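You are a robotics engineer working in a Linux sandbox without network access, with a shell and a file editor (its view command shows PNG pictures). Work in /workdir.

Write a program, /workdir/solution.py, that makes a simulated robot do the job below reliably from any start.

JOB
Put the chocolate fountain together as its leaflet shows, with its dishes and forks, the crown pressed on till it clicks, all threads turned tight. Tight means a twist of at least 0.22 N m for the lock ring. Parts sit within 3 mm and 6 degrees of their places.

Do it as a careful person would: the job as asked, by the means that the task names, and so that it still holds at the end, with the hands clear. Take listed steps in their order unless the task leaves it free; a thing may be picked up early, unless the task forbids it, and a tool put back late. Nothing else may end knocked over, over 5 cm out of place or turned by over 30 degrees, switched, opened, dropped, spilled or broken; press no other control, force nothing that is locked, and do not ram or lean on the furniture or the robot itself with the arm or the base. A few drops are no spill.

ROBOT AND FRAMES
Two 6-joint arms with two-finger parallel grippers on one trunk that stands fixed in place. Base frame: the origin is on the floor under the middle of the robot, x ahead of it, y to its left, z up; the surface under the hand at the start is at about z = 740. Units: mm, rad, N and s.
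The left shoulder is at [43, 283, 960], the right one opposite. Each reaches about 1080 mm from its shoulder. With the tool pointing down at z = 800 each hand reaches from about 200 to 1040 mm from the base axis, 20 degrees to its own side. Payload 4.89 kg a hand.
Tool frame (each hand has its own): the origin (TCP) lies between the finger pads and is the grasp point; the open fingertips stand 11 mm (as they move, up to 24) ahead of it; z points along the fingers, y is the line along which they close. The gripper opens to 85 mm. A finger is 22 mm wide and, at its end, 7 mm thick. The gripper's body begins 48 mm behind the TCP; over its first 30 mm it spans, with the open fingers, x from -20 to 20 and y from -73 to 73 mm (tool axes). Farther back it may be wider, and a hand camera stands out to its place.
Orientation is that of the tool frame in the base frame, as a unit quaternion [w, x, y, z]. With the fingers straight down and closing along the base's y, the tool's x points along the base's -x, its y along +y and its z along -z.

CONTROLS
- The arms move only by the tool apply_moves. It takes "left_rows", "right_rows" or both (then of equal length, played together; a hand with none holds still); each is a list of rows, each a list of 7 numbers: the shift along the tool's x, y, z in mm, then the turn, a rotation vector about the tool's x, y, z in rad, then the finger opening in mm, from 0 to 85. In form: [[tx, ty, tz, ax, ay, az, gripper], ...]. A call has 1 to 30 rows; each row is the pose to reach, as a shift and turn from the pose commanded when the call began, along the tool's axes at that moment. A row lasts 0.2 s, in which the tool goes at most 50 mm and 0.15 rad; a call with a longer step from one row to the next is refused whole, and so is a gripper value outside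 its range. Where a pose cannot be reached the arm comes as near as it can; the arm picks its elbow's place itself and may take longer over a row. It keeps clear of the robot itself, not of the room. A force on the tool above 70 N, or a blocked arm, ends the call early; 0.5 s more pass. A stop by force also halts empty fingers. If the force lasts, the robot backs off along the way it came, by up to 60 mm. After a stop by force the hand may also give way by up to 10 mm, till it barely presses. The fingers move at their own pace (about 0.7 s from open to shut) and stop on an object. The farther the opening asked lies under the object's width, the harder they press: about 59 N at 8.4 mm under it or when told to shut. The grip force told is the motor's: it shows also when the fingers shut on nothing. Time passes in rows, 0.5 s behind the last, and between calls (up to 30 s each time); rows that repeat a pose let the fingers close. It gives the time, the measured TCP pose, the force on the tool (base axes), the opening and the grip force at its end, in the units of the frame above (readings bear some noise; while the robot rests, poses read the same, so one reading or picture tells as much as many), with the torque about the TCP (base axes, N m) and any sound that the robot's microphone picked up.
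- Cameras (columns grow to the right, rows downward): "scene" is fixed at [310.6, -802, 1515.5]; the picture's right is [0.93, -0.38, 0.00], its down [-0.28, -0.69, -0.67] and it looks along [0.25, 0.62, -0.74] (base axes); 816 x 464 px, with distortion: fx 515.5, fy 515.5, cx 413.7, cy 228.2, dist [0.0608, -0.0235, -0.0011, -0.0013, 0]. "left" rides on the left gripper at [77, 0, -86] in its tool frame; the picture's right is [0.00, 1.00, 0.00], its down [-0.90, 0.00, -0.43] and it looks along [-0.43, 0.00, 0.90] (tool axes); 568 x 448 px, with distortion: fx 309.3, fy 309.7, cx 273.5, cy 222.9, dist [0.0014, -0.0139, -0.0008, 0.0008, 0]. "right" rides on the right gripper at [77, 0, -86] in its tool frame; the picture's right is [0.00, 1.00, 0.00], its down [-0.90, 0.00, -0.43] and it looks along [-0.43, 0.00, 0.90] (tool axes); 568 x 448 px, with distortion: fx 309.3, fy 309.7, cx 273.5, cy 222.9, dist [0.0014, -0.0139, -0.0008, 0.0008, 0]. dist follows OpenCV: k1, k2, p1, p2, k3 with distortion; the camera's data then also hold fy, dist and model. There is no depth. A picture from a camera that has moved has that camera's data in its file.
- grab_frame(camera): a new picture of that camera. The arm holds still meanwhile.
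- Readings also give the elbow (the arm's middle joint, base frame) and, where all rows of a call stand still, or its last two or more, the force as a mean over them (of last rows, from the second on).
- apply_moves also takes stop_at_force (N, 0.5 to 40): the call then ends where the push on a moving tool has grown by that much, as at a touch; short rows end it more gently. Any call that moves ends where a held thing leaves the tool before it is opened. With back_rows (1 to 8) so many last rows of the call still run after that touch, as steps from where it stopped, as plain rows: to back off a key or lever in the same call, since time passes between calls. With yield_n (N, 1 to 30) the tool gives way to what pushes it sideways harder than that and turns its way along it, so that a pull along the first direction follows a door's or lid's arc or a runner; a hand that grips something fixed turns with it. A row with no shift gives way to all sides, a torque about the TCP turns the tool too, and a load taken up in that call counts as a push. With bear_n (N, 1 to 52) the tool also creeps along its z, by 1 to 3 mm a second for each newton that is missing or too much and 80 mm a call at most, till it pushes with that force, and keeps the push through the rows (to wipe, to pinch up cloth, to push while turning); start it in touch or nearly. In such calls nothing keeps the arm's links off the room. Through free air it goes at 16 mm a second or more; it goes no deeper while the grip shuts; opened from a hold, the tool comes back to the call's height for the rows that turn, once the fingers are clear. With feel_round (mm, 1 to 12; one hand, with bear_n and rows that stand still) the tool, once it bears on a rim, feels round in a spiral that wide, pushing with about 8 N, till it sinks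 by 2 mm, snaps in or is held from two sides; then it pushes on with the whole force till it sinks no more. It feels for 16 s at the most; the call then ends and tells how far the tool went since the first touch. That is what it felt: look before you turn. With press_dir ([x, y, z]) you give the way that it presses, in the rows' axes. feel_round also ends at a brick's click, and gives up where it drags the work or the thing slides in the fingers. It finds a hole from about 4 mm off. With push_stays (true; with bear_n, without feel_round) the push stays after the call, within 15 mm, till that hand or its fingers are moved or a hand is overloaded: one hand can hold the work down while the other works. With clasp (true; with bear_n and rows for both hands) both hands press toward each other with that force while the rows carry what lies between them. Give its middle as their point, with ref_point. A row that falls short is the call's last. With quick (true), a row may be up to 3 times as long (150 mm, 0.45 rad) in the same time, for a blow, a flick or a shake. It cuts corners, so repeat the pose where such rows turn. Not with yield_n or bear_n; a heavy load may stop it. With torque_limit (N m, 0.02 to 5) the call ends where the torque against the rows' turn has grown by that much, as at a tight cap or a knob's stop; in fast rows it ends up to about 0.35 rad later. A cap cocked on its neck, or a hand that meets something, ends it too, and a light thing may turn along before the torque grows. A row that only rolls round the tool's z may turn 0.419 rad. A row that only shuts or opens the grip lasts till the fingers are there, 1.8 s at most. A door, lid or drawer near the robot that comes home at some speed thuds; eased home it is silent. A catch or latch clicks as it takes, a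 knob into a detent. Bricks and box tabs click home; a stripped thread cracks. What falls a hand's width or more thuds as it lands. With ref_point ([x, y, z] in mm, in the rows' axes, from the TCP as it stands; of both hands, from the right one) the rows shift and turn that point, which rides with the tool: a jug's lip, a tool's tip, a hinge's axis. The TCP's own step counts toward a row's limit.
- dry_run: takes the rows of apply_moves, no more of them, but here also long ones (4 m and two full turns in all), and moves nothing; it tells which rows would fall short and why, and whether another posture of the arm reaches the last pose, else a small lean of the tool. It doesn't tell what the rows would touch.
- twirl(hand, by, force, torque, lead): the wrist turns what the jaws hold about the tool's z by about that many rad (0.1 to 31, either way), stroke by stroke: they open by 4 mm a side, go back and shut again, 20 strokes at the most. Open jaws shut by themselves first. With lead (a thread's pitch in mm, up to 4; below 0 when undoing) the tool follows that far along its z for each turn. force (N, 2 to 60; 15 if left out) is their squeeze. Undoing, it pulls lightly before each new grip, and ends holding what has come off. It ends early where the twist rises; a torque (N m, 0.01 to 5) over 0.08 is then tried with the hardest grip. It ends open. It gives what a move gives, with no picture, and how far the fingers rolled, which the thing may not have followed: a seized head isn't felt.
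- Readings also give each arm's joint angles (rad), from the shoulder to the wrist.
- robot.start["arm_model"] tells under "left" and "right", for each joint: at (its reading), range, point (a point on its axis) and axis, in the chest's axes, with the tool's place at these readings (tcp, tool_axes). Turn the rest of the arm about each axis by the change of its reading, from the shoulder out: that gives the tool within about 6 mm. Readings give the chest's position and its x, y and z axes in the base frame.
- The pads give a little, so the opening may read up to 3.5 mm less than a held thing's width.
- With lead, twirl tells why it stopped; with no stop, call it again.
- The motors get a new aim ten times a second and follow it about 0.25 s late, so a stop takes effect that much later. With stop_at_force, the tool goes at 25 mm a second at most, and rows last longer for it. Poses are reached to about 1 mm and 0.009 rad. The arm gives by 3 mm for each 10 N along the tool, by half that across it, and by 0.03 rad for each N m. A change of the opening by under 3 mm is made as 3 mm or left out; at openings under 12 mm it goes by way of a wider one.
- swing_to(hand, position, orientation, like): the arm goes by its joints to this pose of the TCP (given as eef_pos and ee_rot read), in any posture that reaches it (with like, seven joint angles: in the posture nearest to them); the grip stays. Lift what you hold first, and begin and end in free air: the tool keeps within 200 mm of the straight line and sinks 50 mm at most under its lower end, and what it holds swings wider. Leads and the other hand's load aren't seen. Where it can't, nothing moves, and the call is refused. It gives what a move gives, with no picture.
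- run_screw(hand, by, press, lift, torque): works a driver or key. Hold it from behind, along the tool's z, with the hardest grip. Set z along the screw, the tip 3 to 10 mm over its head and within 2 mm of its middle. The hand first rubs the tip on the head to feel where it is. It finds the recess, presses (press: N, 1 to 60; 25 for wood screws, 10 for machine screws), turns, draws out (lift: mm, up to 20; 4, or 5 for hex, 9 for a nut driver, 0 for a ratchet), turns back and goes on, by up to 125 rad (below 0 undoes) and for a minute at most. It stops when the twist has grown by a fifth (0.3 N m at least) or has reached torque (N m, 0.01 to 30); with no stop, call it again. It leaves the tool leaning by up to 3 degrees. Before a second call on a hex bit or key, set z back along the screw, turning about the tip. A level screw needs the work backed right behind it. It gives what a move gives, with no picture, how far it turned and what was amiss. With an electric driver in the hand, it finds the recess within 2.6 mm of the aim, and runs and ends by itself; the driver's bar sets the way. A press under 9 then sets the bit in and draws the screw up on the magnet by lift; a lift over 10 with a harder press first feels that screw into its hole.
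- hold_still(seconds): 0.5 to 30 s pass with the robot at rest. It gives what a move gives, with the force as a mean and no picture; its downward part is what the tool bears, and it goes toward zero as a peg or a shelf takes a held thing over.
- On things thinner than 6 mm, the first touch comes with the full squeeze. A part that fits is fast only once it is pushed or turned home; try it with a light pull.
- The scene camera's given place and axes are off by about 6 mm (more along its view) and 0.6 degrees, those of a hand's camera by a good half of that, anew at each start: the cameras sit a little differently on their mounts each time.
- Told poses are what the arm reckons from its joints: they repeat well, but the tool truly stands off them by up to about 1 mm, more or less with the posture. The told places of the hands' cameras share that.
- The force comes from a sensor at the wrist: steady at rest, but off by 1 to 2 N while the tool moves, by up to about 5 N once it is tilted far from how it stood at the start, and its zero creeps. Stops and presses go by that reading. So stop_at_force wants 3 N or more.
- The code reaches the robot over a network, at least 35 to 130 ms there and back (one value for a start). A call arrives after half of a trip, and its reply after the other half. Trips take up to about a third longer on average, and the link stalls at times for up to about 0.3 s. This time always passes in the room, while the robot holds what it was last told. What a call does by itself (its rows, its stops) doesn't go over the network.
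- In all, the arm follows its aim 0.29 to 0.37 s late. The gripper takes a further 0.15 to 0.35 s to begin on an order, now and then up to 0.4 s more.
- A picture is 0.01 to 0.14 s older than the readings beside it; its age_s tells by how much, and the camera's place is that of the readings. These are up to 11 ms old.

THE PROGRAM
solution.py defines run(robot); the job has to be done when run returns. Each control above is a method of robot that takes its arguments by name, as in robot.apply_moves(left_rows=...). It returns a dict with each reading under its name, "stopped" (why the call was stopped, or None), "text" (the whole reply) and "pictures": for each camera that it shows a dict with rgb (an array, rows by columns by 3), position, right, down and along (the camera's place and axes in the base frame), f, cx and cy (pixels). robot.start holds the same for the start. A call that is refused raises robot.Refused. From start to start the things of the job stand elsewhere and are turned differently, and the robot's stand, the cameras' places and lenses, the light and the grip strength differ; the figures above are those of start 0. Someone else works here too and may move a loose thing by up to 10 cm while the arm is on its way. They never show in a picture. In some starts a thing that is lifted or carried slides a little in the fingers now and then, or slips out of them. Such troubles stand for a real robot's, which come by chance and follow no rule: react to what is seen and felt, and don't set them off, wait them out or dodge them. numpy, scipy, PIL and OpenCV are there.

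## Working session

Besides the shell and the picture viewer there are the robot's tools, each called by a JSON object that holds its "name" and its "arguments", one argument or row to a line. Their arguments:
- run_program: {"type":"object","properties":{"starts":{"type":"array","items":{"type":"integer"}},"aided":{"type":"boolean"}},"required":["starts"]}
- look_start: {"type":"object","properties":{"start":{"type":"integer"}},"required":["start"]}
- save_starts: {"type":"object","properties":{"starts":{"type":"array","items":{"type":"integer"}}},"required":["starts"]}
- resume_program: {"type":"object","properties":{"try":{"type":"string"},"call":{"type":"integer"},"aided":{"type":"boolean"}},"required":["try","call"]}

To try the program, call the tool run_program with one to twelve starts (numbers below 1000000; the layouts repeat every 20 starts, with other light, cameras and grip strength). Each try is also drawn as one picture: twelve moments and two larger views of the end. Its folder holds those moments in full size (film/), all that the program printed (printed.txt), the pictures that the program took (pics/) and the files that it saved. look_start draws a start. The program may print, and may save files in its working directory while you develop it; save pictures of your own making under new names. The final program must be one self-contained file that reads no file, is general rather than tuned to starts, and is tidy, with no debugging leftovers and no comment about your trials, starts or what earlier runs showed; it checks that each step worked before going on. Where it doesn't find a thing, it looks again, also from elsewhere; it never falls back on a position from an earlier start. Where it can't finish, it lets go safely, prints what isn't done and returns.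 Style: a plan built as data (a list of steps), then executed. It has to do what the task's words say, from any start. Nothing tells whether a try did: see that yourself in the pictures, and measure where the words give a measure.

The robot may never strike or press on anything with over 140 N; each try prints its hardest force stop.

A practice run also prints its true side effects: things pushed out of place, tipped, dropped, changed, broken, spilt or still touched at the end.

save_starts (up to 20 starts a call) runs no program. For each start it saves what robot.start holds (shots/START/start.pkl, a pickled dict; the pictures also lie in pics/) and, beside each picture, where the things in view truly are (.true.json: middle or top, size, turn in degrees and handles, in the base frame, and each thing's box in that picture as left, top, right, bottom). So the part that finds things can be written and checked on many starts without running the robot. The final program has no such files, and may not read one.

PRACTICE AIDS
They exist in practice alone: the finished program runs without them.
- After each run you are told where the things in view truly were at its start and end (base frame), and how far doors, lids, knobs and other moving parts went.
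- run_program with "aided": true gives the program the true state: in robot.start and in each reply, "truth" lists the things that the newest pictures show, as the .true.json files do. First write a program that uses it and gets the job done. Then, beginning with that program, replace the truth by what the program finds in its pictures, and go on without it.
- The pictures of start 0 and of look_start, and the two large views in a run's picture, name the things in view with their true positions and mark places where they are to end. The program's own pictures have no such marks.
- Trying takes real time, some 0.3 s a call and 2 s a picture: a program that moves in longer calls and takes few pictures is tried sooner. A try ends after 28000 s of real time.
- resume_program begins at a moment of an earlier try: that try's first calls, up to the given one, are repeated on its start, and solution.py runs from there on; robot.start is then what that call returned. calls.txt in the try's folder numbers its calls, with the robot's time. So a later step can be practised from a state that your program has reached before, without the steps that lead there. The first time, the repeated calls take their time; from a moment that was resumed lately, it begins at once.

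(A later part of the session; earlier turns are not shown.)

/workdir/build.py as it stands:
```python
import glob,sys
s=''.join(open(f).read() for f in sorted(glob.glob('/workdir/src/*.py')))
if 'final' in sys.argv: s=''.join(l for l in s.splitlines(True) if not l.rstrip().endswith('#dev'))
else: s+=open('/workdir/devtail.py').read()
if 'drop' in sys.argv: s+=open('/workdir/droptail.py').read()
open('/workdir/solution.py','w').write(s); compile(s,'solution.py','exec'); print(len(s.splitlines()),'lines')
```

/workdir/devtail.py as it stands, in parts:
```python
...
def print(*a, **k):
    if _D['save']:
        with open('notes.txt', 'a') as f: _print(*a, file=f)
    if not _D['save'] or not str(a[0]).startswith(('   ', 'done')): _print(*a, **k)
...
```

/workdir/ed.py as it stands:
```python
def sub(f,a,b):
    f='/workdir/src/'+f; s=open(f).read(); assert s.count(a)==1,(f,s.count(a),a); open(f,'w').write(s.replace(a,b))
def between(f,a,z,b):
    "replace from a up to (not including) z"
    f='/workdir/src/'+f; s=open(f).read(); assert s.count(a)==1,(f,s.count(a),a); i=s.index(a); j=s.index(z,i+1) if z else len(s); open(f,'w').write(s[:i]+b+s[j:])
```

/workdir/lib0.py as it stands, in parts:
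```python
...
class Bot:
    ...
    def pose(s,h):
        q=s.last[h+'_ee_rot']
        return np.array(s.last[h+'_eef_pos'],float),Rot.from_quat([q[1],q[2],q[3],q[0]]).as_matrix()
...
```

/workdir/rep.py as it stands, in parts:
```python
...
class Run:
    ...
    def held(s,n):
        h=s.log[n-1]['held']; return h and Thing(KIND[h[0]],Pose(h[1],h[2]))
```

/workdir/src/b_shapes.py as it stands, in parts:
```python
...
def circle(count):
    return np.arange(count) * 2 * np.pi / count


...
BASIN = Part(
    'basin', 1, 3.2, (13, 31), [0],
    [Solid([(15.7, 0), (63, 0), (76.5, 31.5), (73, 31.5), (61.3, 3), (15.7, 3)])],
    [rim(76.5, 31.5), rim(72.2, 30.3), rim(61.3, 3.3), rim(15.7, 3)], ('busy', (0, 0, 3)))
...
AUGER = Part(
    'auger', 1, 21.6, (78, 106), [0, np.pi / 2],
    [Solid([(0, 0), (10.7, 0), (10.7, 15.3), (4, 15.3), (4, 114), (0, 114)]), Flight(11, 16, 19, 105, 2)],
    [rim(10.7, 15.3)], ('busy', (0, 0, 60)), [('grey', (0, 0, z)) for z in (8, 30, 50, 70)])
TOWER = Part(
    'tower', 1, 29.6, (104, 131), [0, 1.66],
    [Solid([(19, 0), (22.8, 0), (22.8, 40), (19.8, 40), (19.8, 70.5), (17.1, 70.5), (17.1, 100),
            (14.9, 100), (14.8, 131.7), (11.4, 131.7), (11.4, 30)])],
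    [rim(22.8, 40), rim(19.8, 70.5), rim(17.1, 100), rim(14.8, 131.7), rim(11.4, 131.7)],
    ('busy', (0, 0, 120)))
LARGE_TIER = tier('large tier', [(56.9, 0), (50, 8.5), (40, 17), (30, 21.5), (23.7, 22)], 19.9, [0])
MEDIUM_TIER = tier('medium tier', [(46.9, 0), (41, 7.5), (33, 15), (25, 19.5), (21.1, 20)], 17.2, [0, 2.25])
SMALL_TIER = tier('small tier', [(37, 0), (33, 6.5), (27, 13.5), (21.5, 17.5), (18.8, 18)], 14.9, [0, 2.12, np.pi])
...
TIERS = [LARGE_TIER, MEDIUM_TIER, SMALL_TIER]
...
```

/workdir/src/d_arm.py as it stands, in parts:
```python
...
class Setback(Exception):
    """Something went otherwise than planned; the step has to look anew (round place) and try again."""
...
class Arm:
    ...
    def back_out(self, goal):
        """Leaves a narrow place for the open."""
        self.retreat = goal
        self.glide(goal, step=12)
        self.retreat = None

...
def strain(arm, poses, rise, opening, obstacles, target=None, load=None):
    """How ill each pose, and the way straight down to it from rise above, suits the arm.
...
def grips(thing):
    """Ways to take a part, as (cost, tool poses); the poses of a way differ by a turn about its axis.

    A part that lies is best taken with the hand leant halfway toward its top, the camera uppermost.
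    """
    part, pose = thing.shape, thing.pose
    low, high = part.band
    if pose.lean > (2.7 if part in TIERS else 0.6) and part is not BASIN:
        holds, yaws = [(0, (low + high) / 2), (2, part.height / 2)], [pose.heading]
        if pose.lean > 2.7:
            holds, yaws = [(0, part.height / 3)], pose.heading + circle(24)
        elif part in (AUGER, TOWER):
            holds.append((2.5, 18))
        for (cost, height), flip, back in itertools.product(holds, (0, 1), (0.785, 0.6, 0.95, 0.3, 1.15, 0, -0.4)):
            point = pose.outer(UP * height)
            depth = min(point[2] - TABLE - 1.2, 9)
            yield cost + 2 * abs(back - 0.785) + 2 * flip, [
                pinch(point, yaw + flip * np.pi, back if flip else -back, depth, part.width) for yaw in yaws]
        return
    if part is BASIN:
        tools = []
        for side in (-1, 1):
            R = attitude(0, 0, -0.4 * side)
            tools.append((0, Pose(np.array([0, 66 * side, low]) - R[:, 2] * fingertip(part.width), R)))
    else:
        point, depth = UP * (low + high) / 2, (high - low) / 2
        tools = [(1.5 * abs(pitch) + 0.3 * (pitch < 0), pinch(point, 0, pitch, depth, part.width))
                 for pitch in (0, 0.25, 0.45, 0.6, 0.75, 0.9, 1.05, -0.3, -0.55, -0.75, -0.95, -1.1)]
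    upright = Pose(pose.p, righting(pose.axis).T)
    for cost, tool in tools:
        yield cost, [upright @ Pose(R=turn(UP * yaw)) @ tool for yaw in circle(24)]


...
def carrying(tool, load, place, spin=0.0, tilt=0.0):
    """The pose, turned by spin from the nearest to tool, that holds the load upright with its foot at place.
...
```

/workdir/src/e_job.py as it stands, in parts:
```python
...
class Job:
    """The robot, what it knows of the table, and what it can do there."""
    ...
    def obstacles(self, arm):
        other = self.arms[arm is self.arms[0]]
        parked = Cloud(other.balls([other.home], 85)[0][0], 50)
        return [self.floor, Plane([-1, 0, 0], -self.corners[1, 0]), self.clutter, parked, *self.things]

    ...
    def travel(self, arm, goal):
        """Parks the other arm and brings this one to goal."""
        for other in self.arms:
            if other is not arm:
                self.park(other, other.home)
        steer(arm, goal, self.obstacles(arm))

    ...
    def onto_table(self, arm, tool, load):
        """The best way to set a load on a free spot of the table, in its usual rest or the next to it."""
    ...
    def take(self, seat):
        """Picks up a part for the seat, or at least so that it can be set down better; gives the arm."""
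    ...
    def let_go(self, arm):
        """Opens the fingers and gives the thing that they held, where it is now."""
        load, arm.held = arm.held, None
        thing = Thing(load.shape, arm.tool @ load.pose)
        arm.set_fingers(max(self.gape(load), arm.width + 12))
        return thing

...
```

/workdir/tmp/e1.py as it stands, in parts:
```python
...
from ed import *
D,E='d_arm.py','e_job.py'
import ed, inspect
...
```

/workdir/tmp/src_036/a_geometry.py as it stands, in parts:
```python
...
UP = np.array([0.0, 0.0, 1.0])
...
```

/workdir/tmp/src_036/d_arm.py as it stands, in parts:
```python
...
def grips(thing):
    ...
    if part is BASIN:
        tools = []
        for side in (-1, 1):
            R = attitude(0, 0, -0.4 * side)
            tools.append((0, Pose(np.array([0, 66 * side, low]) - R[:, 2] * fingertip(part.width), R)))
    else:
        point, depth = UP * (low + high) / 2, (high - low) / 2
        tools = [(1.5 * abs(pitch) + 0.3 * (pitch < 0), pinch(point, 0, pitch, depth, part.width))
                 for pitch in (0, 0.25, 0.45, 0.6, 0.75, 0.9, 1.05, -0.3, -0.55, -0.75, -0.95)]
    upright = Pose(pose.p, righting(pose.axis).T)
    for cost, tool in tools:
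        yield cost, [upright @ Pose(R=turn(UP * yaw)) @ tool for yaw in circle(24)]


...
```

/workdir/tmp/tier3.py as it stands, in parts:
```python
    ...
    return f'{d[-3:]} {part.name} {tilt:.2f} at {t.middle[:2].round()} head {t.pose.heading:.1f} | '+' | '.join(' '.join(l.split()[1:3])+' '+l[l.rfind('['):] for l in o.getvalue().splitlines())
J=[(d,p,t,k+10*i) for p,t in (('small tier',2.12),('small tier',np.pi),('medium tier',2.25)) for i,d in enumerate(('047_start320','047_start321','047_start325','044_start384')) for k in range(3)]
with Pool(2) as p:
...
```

```bash
cd /workdir && python3 - <<'EOF'
from ed import *
sub('b_shapes.py','17.2, [0, 2.25])','17.2, [0])')
sub('d_arm.py','-0.75, -0.95, -1.1)]','-0.75, -0.95)]')
sub('d_arm.py','''    A part that lies is best taken with the hand leant halfway toward its top, the camera uppermost.
''','''    A part that lies is best taken with the hand leant halfway toward its top, the camera uppermost.
    An overturned tier is taken across its dome's edge, as its collar is out of reach.
''')
sub('d_arm.py','''    if pose.lean > (2.7 if part in TIERS else 0.6) and part is not BASIN:
        holds, yaws = [(0, (low + high) / 2), (2, part.height / 2)], [pose.heading]
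        if pose.lean > 2.7:
            holds, yaws = [(0, part.height / 3)], pose.heading + circle(24)
        elif part in (AUGER, TOWER):
            holds.append((2.5, 18))
''','''    if pose.lean > (1.6 if part in TIERS else 0.6) and part is not BASIN:
        holds, yaws = [(0, (low + high) / 2), (2, part.height / 2)], [pose.heading]
        width = 2 * part.radius if part in TIERS else part.width
        if pose.lean > 2.7:
            holds, yaws = [(0, part.height / 3)], pose.heading + circle(24)
        elif part in TIERS:
            holds = [(0, 1)]
        elif part in (AUGER, TOWER):
            holds.append((2.5, 18))
''')
sub('d_arm.py','back if flip else -back, depth, part.width)','back if flip else -back, depth, width)')
EOF
sed -i "s/,('medium tier',2.25))/)/" tmp/tier3.py; python3 tmp/tier3.py
```

```text
320 small tier 2.12 at [ 598. -136.] head 1.9 | 14 4 | 4.35 right [ 1.9 -0.   0. ]
320 small tier 2.12 at [410.  -9.] head 0.2 | 0.57 right [ 0.2 -0.9 -0. ] | 2.2 right [ 0.2 -0.8 -0. ]
320 small tier 2.12 at [711. 195.] head 2.5 | 1.32 left [ 2.5 -0.9  0. ] | 2.7 left [ 2.5 -0.8  0. ]
321 small tier 2.12 at [776. -51.] head -1.3 | 10.24 right [-1.3 -0.9  0. ] | 12.02 right [-1.3 -0.9  0. ]
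321 small tier 2.12 at [776. 149.] head -2.6 | 14 4 | 2.68 left [-2.6 -0.8  0. ]
321 small tier 2.12 at [599. 272.] head 0.3 | 0.6 left [ 0.3 -0.9  0. ] | 2.17 left [ 0.3 -0.8  0. ]
325 small tier 2.12 at [488. 326.] head -0.7 | 0.68 left [-0.7 -0.9  0. ] | 2.16 left [-0.7 -0.8 -0. ]
325 small tier 2.12 at [745. 247.] head -1.8 | 14 4 | 2.59 left [-1.8 -0.6 -0. ]
325 small tier 2.12 at [412. 240.] head -0.4 | 14 4 | 3.79 left [-0.4 -0.   0. ]
384 small tier 2.12 at [622. 264.] head 2.4 | 1.0 left [ 2.4 -0.9  0. ] | 2.36 left [ 2.4 -0.8 -0. ]
384 small tier 2.12 at [774.  28.] head 1.0 | 1.29 left [ 1. -1.  0.] | 2.29 left [ 1.  -0.8 -0. ]
384 small tier 2.12 at [729. 254.] head 2.6 | 1.35 left [ 2.6 -0.9  0. ] | 2.68 left [ 2.6 -0.8  0. ]
320 small tier 3.14 at [ 594. -124.] head 0.0 | 14 4 | 2.33 right [-1.8 -0.8  0. ]
320 small tier 3.14 at [422.  -6.] head 0.0 | 14 4 | 2.21 left [-0.5 -0.8  0. ]
320 small tier 3.14 at [700. 202.] head 0.0 | 14 4 | 2.21 left [ 0.8 -0.8  0. ]
321 small tier 3.14 at [779. -64.] head 0.0 | 14 4 | 2.44 right [-1.  -0.8  0. ]
321 small tier 3.14 at [765. 143.] head 0.0 | 14 4 | 2.24 left [ 1.  -0.8 -0. ]
321 small tier 3.14 at [612. 276.] head 0.0 | 14 4 | 2.19 left [ 0.  -0.8  0. ]
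325 small tier 3.14 at [498. 317.] head 0.0 | 14 4 | 2.18 left [ 0.  -0.8  0. ]
325 small tier 3.14 at [499. -42.] head 0.0 | 14 4 | 2.25 right [-1.  -0.8  0. ]
325 small tier 3.14 at [746. 236.] head 0.0 | 14 4 | 2.21 left [ 1.  -0.8 -0. ]
384 small tier 3.14 at [613. 273.] head 0.0 | 14 4 | 2.18 left [ 0.  -0.8  0. ]
384 small tier 3.14 at [ 493. -126.] head 0.0 | 14 4 | 2.23 right [-0.5 -0.8  0. ]
384 small tier 3.14 at [718. 261.] head 0.0 | 14 4 | 2.2 left [ 1.  -0.8 -0. ]
```

```bash
cd /workdir && cat > tiptail.py <<'EOF'


# ======== test harness: turns the small tier over and lets it fall
_fetch = Job.fetch
def _tip(self, seat):
    global grips
    part = seat.part
    if part is SMALL_TIER and not getattr(part, 'tipped', 0):
        part.tipped = 1; old = grips
        grips = lambda thing: [(0, list(old(thing))[10][1])]
        seat_fn = Job.onto_seat; Job.onto_seat = lambda *a: (0, None)
        try: arm = self.take(seat)
        finally: grips = old; Job.onto_seat = seat_fn
        spot = (self.onto_table(arm, arm.aim, arm.held)[1] @ arm.held.pose).p
        tools = [carrying(arm.aim, arm.held, spot + UP * 85, spin, 2.08) for spin in circle(12)]
        costs = strain(arm, tools, 10, 60, self.obstacles(arm)) + np.random.default_rng(int(spot[0])).random(12)
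        print('    TIP', costs)
        self.travel(arm, tools[costs.argmin()])
        self.let_go(arm); arm.back_out(arm.aim + UP * 60)
        raise Setback('tipped ' + part.name, spot)
    _fetch(self, seat)
Job.fetch = _tip
EOF
python3 build.py && python3 resumetail.py 044_start312 57 847 -5 1
```

```text
1911 lines
```

{"name": "resume_program", "arguments": {
  "try": "044_start312",
  "call": 182,
  "aided": true
}}

```text
start 312: the program ran to its end; ended at 699 s after 58 calls; force stops 0; side effects: none; picture: runs/048_start312/film.png
truly, at the start (base frame, mm): fountain base middle [688.0, 32.0, 794.0], turned -80.0 degrees; dip dish middle [634.0, -479.0, 757.0], turned 97.0 degrees; dip dish middle [701.0, -393.0, 757.0], turned 25.0 degrees; steel basin middle [720.0, 272.0, 756.0], turned -89.0 degrees; plastic auger middle [856.0, 191.0, 797.0], turned -87.0 degrees; steel tower middle [844.0, 254.0, 806.0], turned -106.0 degrees; large tier middle [964.0, 271.0, 757.0], turned -21.0 degrees; medium tier middle [812.0, -413.0, 756.0], turned -16.0 degrees; small tier middle [876.0, -8.0, 755.0], turned 78.0 degrees; dipping fork middle [627.0, -250.0, 746.0], turned 172.0 degrees; dipping fork middle [669.0, -244.0, 746.0], turned -179.0 degrees; dipping fork middle [845.0, -141.0, 746.0], turned 175.0 degrees; dipping fork middle [731.0, -232.0, 746.0], turned 165.0 degrees; lock ring middle [557.0, -157.0, 747.0], turned -129.0 degrees; fountain crown middle [972.0, -367.0, 752.0], turned -158.0 degrees; candle cup middle [628.0, 383.0, 753.0], turned 0.0 degrees
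truly, at the end (base frame, mm): fountain base middle [685.0, 33.0, 794.0], turned -81.0 degrees; dip dish middle [631.0, -60.0, 773.0], turned 126.0 degrees; dip dish middle [604.0, 104.0, 773.0], turned 9.0 degrees; steel basin middle [684.0, 32.0, 818.0], turned -91.0 degrees; plastic auger middle [685.0, 33.0, 891.0], turned -88.0 degrees; steel tower middle [685.0, 33.0, 885.0], turned -151.0 degrees; large tier middle [685.0, 32.0, 858.0], turned -22.0 degrees; medium tier middle [686.0, 33.0, 889.0], turned 50.0 degrees; small tier middle [819.0, 8.0, 758.0], turned 76.0 degrees; dipping fork middle [627.0, -250.0, 746.0], turned 172.0 degrees; dipping fork middle [669.0, -244.0, 746.0], turned -179.0 degrees; dipping fork middle [845.0, -141.0, 746.0], turned 175.0 degrees; dipping fork middle [731.0, -232.0, 746.0], turned 165.0 degrees; lock ring middle [685.0, 33.0, 812.0], turned -140.0 degrees; fountain crown middle [972.0, -367.0, 752.0], turned -158.0 degrees
  the hand did not get down to the small tier
  the small tier has to be set down and taken anew
  the hand did not get down to the small tier
small tier onto the tower there is no way to take the small tier
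```

```bash
cd /workdir && d=$(ls -d runs/0* | tail -1); echo $d; cut -c1-200 $d/notes.txt | uniq | head -40; python3 build.py && cat tiptail.py >> solution.py
```

```text
runs/048_start312
    inspect small tier [822.8  10.  755. ] 3.14
    found small tier 0.3 [819.9   8.3 755. ] 3.14 | err [ 0.9 -0.7 -4. ] tilt 168 180.0
    choice 7
    choice 9.54 left [819.9   8.3 755. ] [-2.9 -0.   0. ]
    sight small tier 0.22 [-0.1 -0.3  0. ] [(0.25, array([-5. , -0.5, -0. ]))] | err [ 0.7 -1.  -4. ] tilt 168 180.0 #6
  the hand did not get down to the small tier
    choice 7
    choice 10.84 right [819.7   8.  755. ] [-3.1 -0.   0. ]
    sight small tier 0.22 [1.3 0.5 0. ] [(0.1, array([ 19.5, -16.4,  -0. ]))] | err [ 2.  -0.5 -4. ] tilt 168 180.0 #9
    sight small tier 0.16 [0.7 0.9 0. ] [(0.05, array([26.2,  4.2, -0. ]))] | err [ 2.8  0.4 -4. ] tilt 168 180.0 #10
    grip 72.4 74.0 [-0.6 -0.9  0.1]
  the small tier has to be set down and taken anew
    put down inf [821.3   9.5 766.1] [ 3. -0. -0.] 3.14
    said t=620 [821.    9.9 766. ] w 72.4 F [-0.1, 0.3, 1.3] ['stopped in row 21 (right hand): the force on the tool changed by as much as was asked; ']
    inspect small tier [825.5  10.7 755. ] 3.14
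    found small tier 0.28 [820.1   8.5 755. ] 3.14 | err [ 0.1 -0.5 -3. ] tilt 169 180.0
    choice 7
    choice 13.31 right [820.1   8.5 755. ] [ 3.1 -0.   0. ]
    sight small tier 0.21 [0.6 0.3 0. ] [(0.26, array([-5.5,  0.6, -0. ]))] | err [ 0.6 -0.2 -3. ] tilt 169 180.0 #16
    said t=676 [814.9   9.1 803.9] w 85.1 F [0.1, -0.5, 0.6] ['stopped in row 5 (right hand): the force on the tool changed by as much as was asked; ']
  the hand did not get down to the small tier
    review small tier 0.27 1.8 [3.1 0.1 0. ]
    choice 7
    choice 14
small tier onto the tower there is no way to take the small tier
1911 lines
```

{"name": "run_program", "arguments": {
  "starts": [326,327,329],
  "aided": true
}}

```text
start 326: the program ran to its end; ended at 866 s after 303 calls; force stops 0; side effects: none; picture: runs/049_start326/film.png
truly, at the start (base frame, mm): fountain base middle [645.0, -91.0, 794.0], turned -91.0 degrees; dip dish middle [381.0, -376.0, 757.0], turned 56.0 degrees; dip dish middle [376.0, -199.0, 757.0], turned 176.0 degrees; steel basin middle [419.0, 62.0, 756.0], turned 63.0 degrees; plastic auger middle [813.0, 93.0, 797.0], turned -103.0 degrees; steel tower middle [742.0, 98.0, 806.0], turned 88.0 degrees; large tier middle [861.0, 209.0, 757.0], turned -101.0 degrees; medium tier middle [759.0, -378.0, 756.0], turned 27.0 degrees; small tier middle [877.0, -534.0, 755.0], turned -82.0 degrees; dipping fork middle [464.0, -225.0, 746.0], turned -158.0 degrees; dipping fork middle [530.0, -345.0, 746.0], turned 172.0 degrees; dipping fork middle [603.0, -339.0, 746.0], turned -150.0 degrees; dipping fork middle [669.0, -300.0, 746.0], turned -175.0 degrees; lock ring middle [529.0, -569.0, 747.0], turned 94.0 degrees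; fountain crown middle [662.0, -502.0, 752.0], turned 67.0 degrees; short red candle middle [596.0, 316.0, 771.0], turned -90.0 degrees
truly, at the end (base frame, mm): fountain base middle [645.0, -91.0, 794.0], turned -91.0 degrees; dip dish middle [575.0, -173.0, 773.0], turned 101.0 degrees; dip dish middle [579.0, -7.0, 773.0], turned 116.0 degrees; steel basin middle [645.0, -92.0, 818.0], turned 30.0 degrees; plastic auger middle [645.0, -91.0, 891.0], turned -103.0 degrees; steel tower middle [645.0, -91.0, 885.0], turned 88.0 degrees; large tier middle [645.0, -91.0, 858.0], turned -102.0 degrees; medium tier middle [646.0, -91.0, 889.0], turned 28.0 degrees; small tier middle [645.0, -90.0, 918.0], turned -84.0 degrees; dipping fork middle [727.0, 1.0, 834.0], turned -24.0 degrees; dipping fork middle [685.0, 2.0, 834.0], turned -25.0 degrees; dipping fork middle [681.0, -186.0, 834.0], turned 28.0 degrees; dipping fork middle [723.0, -187.0, 834.0], turned 18.0 degrees; lock ring middle [645.0, -91.0, 812.0], turned 147.0 degrees; fountain crown middle [645.0, -91.0, 953.0], turned 67.0 degrees
  tipped small tier
  the small tier has to be set down and taken anew
  the small tier has to be set down and taken anew

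start 327: the program ran to its end; ended at 981 s after 330 calls; force stops 0; side effects: none; picture: runs/049_start327/film.png
truly, at the start (base frame, mm): fountain base middle [723.0, -35.0, 794.0], turned -93.0 degrees; dip dish middle [692.0, -452.0, 757.0], turned -11.0 degrees; dip dish middle [543.0, -184.0, 757.0], turned 56.0 degrees; steel basin middle [638.0, 198.0, 756.0], turned 14.0 degrees; plastic auger middle [897.0, 105.0, 797.0], turned -64.0 degrees; steel tower middle [1078.0, 97.0, 806.0], turned -23.0 degrees; large tier middle [841.0, 217.0, 757.0], turned -71.0 degrees; medium tier middle [910.0, -456.0, 756.0], turned -69.0 degrees; small tier middle [874.0, -327.0, 755.0], turned -166.0 degrees; dipping fork middle [628.0, -255.0, 746.0], turned 180.0 degrees; dipping fork middle [673.0, -292.0, 746.0], turned -173.0 degrees; dipping fork middle [735.0, -281.0, 746.0], turned -176.0 degrees; dipping fork middle [791.0, -249.0, 746.0], turned 179.0 degrees; lock ring middle [795.0, -515.0, 747.0], turned 103.0 degrees; fountain crown middle [565.0, -439.0, 752.0], turned -58.0 degrees; candle cup middle [628.0, 333.0, 753.0], turned 0.0 degrees
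truly, at the end (base frame, mm): fountain base middle [723.0, -35.0, 794.0], turned -93.0 degrees; dip dish middle [659.0, 51.0, 773.0], turned -41.0 degrees; dip dish middle [652.0, -114.0, 773.0], turned 71.0 degrees; steel basin middle [723.0, -35.0, 818.0], turned 0.0 degrees; plastic auger middle [723.0, -35.0, 891.0], turned -62.0 degrees; steel tower middle [724.0, -35.0, 885.0], turned -27.0 degrees; large tier middle [724.0, -35.0, 858.0], turned -72.0 degrees; medium tier middle [724.0, -35.0, 889.0], turned -20.0 degrees; small tier middle [724.0, -35.0, 918.0], turned -177.0 degrees; dipping fork middle [799.0, -133.0, 834.0], turned 29.0 degrees; dipping fork middle [807.0, 55.0, 834.0], turned -25.0 degrees; dipping fork middle [765.0, 57.0, 834.0], turned -28.0 degrees; dipping fork middle [757.0, -131.0, 834.0], turned 28.0 degrees; lock ring middle [723.0, -35.0, 812.0], turned 100.0 degrees; fountain crown middle [724.0, -35.0, 953.0], turned -59.0 degrees
  the medium tier slipped out of the fingers
  tipped small tier
  the small tier has to be set down and taken anew
  the small tier slipped out of the fingers
  the small tier has to be set down and taken anew

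start 329: the program ran to its end; ended at 902 s after 313 calls; force stops 0; side effects: none; picture: runs/049_start329/film.png
truly, at the start (base frame, mm): fountain base middle [546.0, -140.0, 794.0], turned -86.0 degrees; dip dish middle [510.0, -556.0, 757.0], turned 120.0 degrees; dip dish middle [767.0, -589.0, 757.0], turned -46.0 degrees; steel basin middle [413.0, 99.0, 756.0], turned 170.0 degrees; plastic auger middle [731.0, -128.0, 797.0], turned -117.0 degrees; steel tower middle [669.0, 72.0, 806.0], turned 19.0 degrees; large tier middle [784.0, 131.0, 757.0], turned -106.0 degrees; medium tier middle [707.0, -339.0, 756.0], turned -92.0 degrees; small tier middle [724.0, -448.0, 755.0], turned -80.0 degrees; dipping fork middle [388.0, -353.0, 746.0], turned 158.0 degrees; dipping fork middle [494.0, -372.0, 746.0], turned -161.0 degrees; dipping fork middle [578.0, -354.0, 746.0], turned 172.0 degrees; dipping fork middle [634.0, -359.0, 746.0], turned -178.0 degrees; lock ring middle [615.0, -488.0, 747.0], turned 34.0 degrees; fountain crown middle [638.0, -609.0, 752.0], turned 58.0 degrees; short red candle middle [546.0, 266.0, 771.0], turned -90.0 degrees
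truly, at the end (base frame, mm): fountain base middle [546.0, -140.0, 794.0], turned -86.0 degrees; dip dish middle [473.0, -61.0, 773.0], turned 120.0 degrees; dip dish middle [484.0, -227.0, 773.0], turned 30.0 degrees; steel basin middle [547.0, -140.0, 818.0], turned -150.0 degrees; plastic auger middle [546.0, -140.0, 891.0], turned -117.0 degrees; steel tower middle [547.0, -139.0, 885.0], turned 19.0 degrees; large tier middle [546.0, -140.0, 858.0], turned -121.0 degrees; medium tier middle [547.0, -140.0, 889.0], turned -92.0 degrees; small tier middle [546.0, -139.0, 918.0], turned -120.0 degrees; dipping fork middle [590.0, -231.0, 834.0], turned 38.0 degrees; dipping fork middle [578.0, -43.0, 834.0], turned -27.0 degrees; dipping fork middle [632.0, -228.0, 834.0], turned 36.0 degrees; dipping fork middle [620.0, -40.0, 834.0], turned -30.0 degrees; fountain crown middle [547.0, -139.0, 953.0], turned 61.0 degrees
  the basin slipped out of the fingers
  tipped small tier
  the small tier has to be set down and taken anew
```

```bash
cd /workdir; for d in runs/049*; do echo "== $d"; awk '/TIP/{f=1} /done: small tier/{f=0} f' $d/notes.txt | grep -v "said\|fountain" | uniq | cut -c1-170 | head -30; done
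```

```text
== runs/049_start326
    TIP [ 2.7  3.2  inf  inf  inf  inf  2.6  inf  inf  inf  inf 10.3]
  tipped small tier
    found small tier 0.41 [ 352.5 -452.9  755. ] 3.14
    choice 7
    choice 2.38 right [ 352.5 -452.9  755. ] [-0.6 -0.8 -0. ]
    sight small tier 0.37 [-0.1 -0.2 -0. ] [(0.38, array([-0.1, -0.2,  0. ]))] #56
    sight small tier 0.3 [ 0.5 -0.3 -0. ] [(0.29, array([ 0.5, -0.2,  0. ]))] #57
    grip 71.7 74.0 [ 0.2  1.1 -0.4]
  the small tier has to be set down and taken anew
    put down 2.36 [ 376.6 -366.6  773.3] [-2.2  0.2  0. ] 2.12
    found small tier 0.3 [ 369.4 -375.1  763.8] 2.12 | err [ 0.4 -0.1 -0.2] tilt 122 121.5
    choice 7
    choice 4.84 right [ 369.4 -375.1  763.8] [-2.2  0.4  0. ]
    sight small tier 0.32 [-0.1  0.4 -0. ] [(0.32, array([-0.1,  0.4, -0. ]))] | err [ 0.3  0.3 -0.2] tilt 122 121.5 #60
    sight small tier 0.25 [ 0.3 -0.2 -0. ] [(0.25, array([-0.1, -0.1,  0. ]))] | err [ 0.6  0.1 -0.2] tilt 122 121.5 #61
    grip 71.7 74.0 [ 0.7 -0.2  0.1]
  the small tier has to be set down and taken anew
    put down 2.27 [ 371.9 -359.1  780.3] [-1.7  0.4  0. ] 2.12
    found small tier 0.3 [ 370.3 -375.6  763.8] 2.12 | err [ 0.3 -0.6  0.8] tilt 122 121.5
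    choice 0.89 right [ 370.3 -375.6  763.8] [-1.7 -0.9 -0. ]
    sight small tier 0.23 [ 1.2  0.2 -0. ] [(0.23, array([1.2, 0.2, 0. ]))] | err [ 1.5 -0.4  0.8] tilt 122 121.5 #64
    sight small tier 0.26 [-1.4 -0.  -0. ] [(0.2, array([-0.2, -0.2,  0. ]))] | err [ 0.2 -0.4  0.8] tilt 122 121.5 #65
    grip 71.7 74.0 [2.1 0.4 0.1]
    load [0.4, 0.38, 0.26, 0.41, 0.4] moved [-1.6 -0.4  1.7] [-0.5  0.2  1.2] | err [ 1.5 -0.9  0.7] tilt 2 1.4 #66
    down [0.  0.1 2.3]
    check small tier [0.37, 0.47] [-1.3  0.7  0.3] 0.1 | err [0.6 0.3 0.3] tilt 0 0.1 #67
== runs/049_start327
    TIP [1.7 3.3 3.4 inf inf inf 2.7 1.8 inf inf inf 2.9]
  tipped small tier
    found small tier 0.33 [ 463.5 -125.6  755. ] 3.14
    choice 7
    choice 2.19 right [ 463.5 -125.6  755. ] [ 0.4 -0.8 -0. ]
    sight small tier 0.33 [-0.6  0.7 -0. ] [(0.34, array([-0.6,  0.7, -0. ]))] #66
    sight small tier 0.3 [ 0.4 -0.3 -0. ] [(0.3, array([ 0.4, -0.3,  0. ]))] #67
    grip 72.1 74.0 [ 0.1 -0.7 -0.1]
  the small tier has to be set down and taken anew
    put down 2.16 [ 485.9 -189.   773.3] [-1.6  0.2 -0. ] 2.12
  the small tier slipped out of the fingers
    found small tier 0.35 [ 503.9 -168.9  755. ] 3.14 | err [-1.1  0.1 -0. ] tilt 180 180.0
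    choice 7
    choice 2.2 right [ 503.9 -168.9  755. ] [-0.2 -0.8 -0. ]
    sight small tier 0.35 [-0.2  0.7 -0. ] [(0.34, array([-0.2,  0.7,  0. ]))] | err [-1.3  0.8 -0. ] tilt 180 180.0 #70
    sight small tier 0.31 [ 0.1 -0.3  0. ] [(0.3, array([ 0.1, -0.3,  0. ]))] | err [-1.2  0.4 -0. ] tilt 180 180.0 #71
    grip 73.3 74.0 [0.  0.6 0.5]
  the small tier has to be set down and taken anew
    put down 2.15 [ 482.  -189.2  774. ] [-1.3  0.2  0. ] 2.12
    found small tier 0.34 [ 460.7 -218.7  763.8] 2.12 | err [-1.3 -0.7 -0.2] tilt 123 121.5
    choice 0.53 right [ 460.7 -218.7  763.8] [-0.5 -0.9  0. ]
    sight small tier 0.16 [0.3 0.3 0. ] [(0.17, array([0.8, 0.8, 0. ]))] | err [-1.  -0.4 -0.2] tilt 123 121.5 #74
    review small tier 0.25 0.93 [ 0. -0.  0.]
    sight small tier 0.13 [0.1 0.1 0. ] [(0.13, array([0.2, 0.3, 0. ]))] | err [-0.9 -0.3 -0.2] tilt 123 121.5 #75
    grip 71.6 74.0 [-0.4  0.2  0. ]
    load [0.44, 0.44, 0.42, 0.45, 0.4] moved [ 1.4  0.1 -2.4] [-0.2  0.7  0.5] | err [-2.3 -0.8 -1.1] tilt 1 0.9 #76
    load [0.48, 0.46, 0.45, 0.48, 0.39] moved [-1.2  0.   1.2] [-0.   0.4  0.1] | err [-1.5 -0.8 -0.3] tilt 0 0.4 #77
    down [0.2 0.  0.8]
    check small tier [0.44, 0.46] [ 0.3  0.4 -0.6] 1.3 | err [-0.2  0.2 -0.6] tilt 1 1.3 #78
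== runs/049_start329
    TIP [inf 3.3 inf inf inf inf 8.7 inf inf inf inf inf]
  tipped small tier
    found small tier 0.4 [698.7 101.  755. ] 3.14 | err [-0.3  0.  -0. ] tilt 180 180.0
    choice 7
    choice 2.64 left [698.7 101.  755. ] [ 0.9 -0.8  0. ]
    sight small tier 0.41 [-0.5  0.2  0. ] [(0.41, array([-0.5,  0.2,  0. ]))] | err [-0.7  0.2 -0. ] tilt 180 180.0 #60
    sight small tier 0.37 [-0.2  0.1  0. ] [(0.37, array([-0.3,  0.1,  0. ]))] | err [-1.   0.3  0. ] tilt 180 180.0 #61
    grip 73.6 74.0 [ 0.3 -2.1  1.3]
  the small tier has to be set down and taken anew
    put down 2.17 [640.8 112.3 773.2] [ 1.6  0.2 -0. ] 2.12
    inspect small tier [636.7 124.8 763.8] 2.12
    found small tier 0.37 [636.  124.3 763.8] 2.12 | err [-0.   0.3 -0.2] tilt 123 121.5
    choice 1.06 left [636.  124.3 763.8] [ 1.5 -0.9  0. ]
    sight small tier 0.27 [ 0.3 -0.4 -0. ] [(0.27, array([ 0.3, -0.4, -0. ]))] | err [ 0.2 -0.1 -0.2] tilt 123 121.5 #67
    sight small tier 0.2 [-0.3 -0.2  0. ] [(0.2, array([-0.3, -0.2, -0. ]))] | err [-0.1 -0.3 -0.2] tilt 123 121.5 #68
    grip 72.0 74.0 [1.2 0.  0.5]
    load [0.47, 0.44, 0.45, 0.39, 0.42] moved [-0.4  0.2  0.1] [ 0.2  0.6 -0.5] | err [ 0.7 -0.1  0.6] tilt 1 0.8 #69
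    down [ 0.2 -0.6  1.1]
    check small tier [0.44, 0.44] [0.2 0.3 0.3] 0.8 | err [0.8 0.4 0.3] tilt 0 0.8 #70
```

```bash
cd /workdir && ls; wc -l src/*.py; cat build.py; grep -n "TIERS" src/*.py
```

```text
build.py
dev.py
devtail.py
dimfit.py
dims.py
droptail.py
ed.py
forktail.py
geo.py
lib0.py
lib1.py
mont.py
pics
probetail.py
py
rep.py
resumetail.py
runs
shots
solution.py
src
start0
tiptail.py
tmp
  303 src/a_geometry.py
  104 src/b_shapes.py
  422 src/c_vision.py
  375 src/d_arm.py
  666 src/e_job.py
 1870 total
import glob,sys
s=''.join(open(f).read() for f in sorted(glob.glob('/workdir/src/*.py')))
if 'final' in sys.argv: s=''.join(l for l in s.splitlines(True) if not l.rstrip().endswith('#dev'))
else: s+=open('/workdir/devtail.py').read()
if 'drop' in sys.argv: s+=open('/workdir/droptail.py').read()
open('/workdir/solution.py','w').write(s); compile(s,'solution.py','exec'); print(len(s.splitlines()),'lines')
src/b_shapes.py:101:TIERS = [LARGE_TIER, MEDIUM_TIER, SMALL_TIER]
src/b_shapes.py:102:PARTS = [DISH, BASIN, RING, AUGER, TOWER, *TIERS, CROWN, FORK]
src/d_arm.py:314:    if pose.lean > (1.6 if part in TIERS else 0.6) and part is not BASIN:
src/d_arm.py:316:        width = 2 * part.radius if part in TIERS else part.width
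src/d_arm.py:319:        elif part in TIERS:
```

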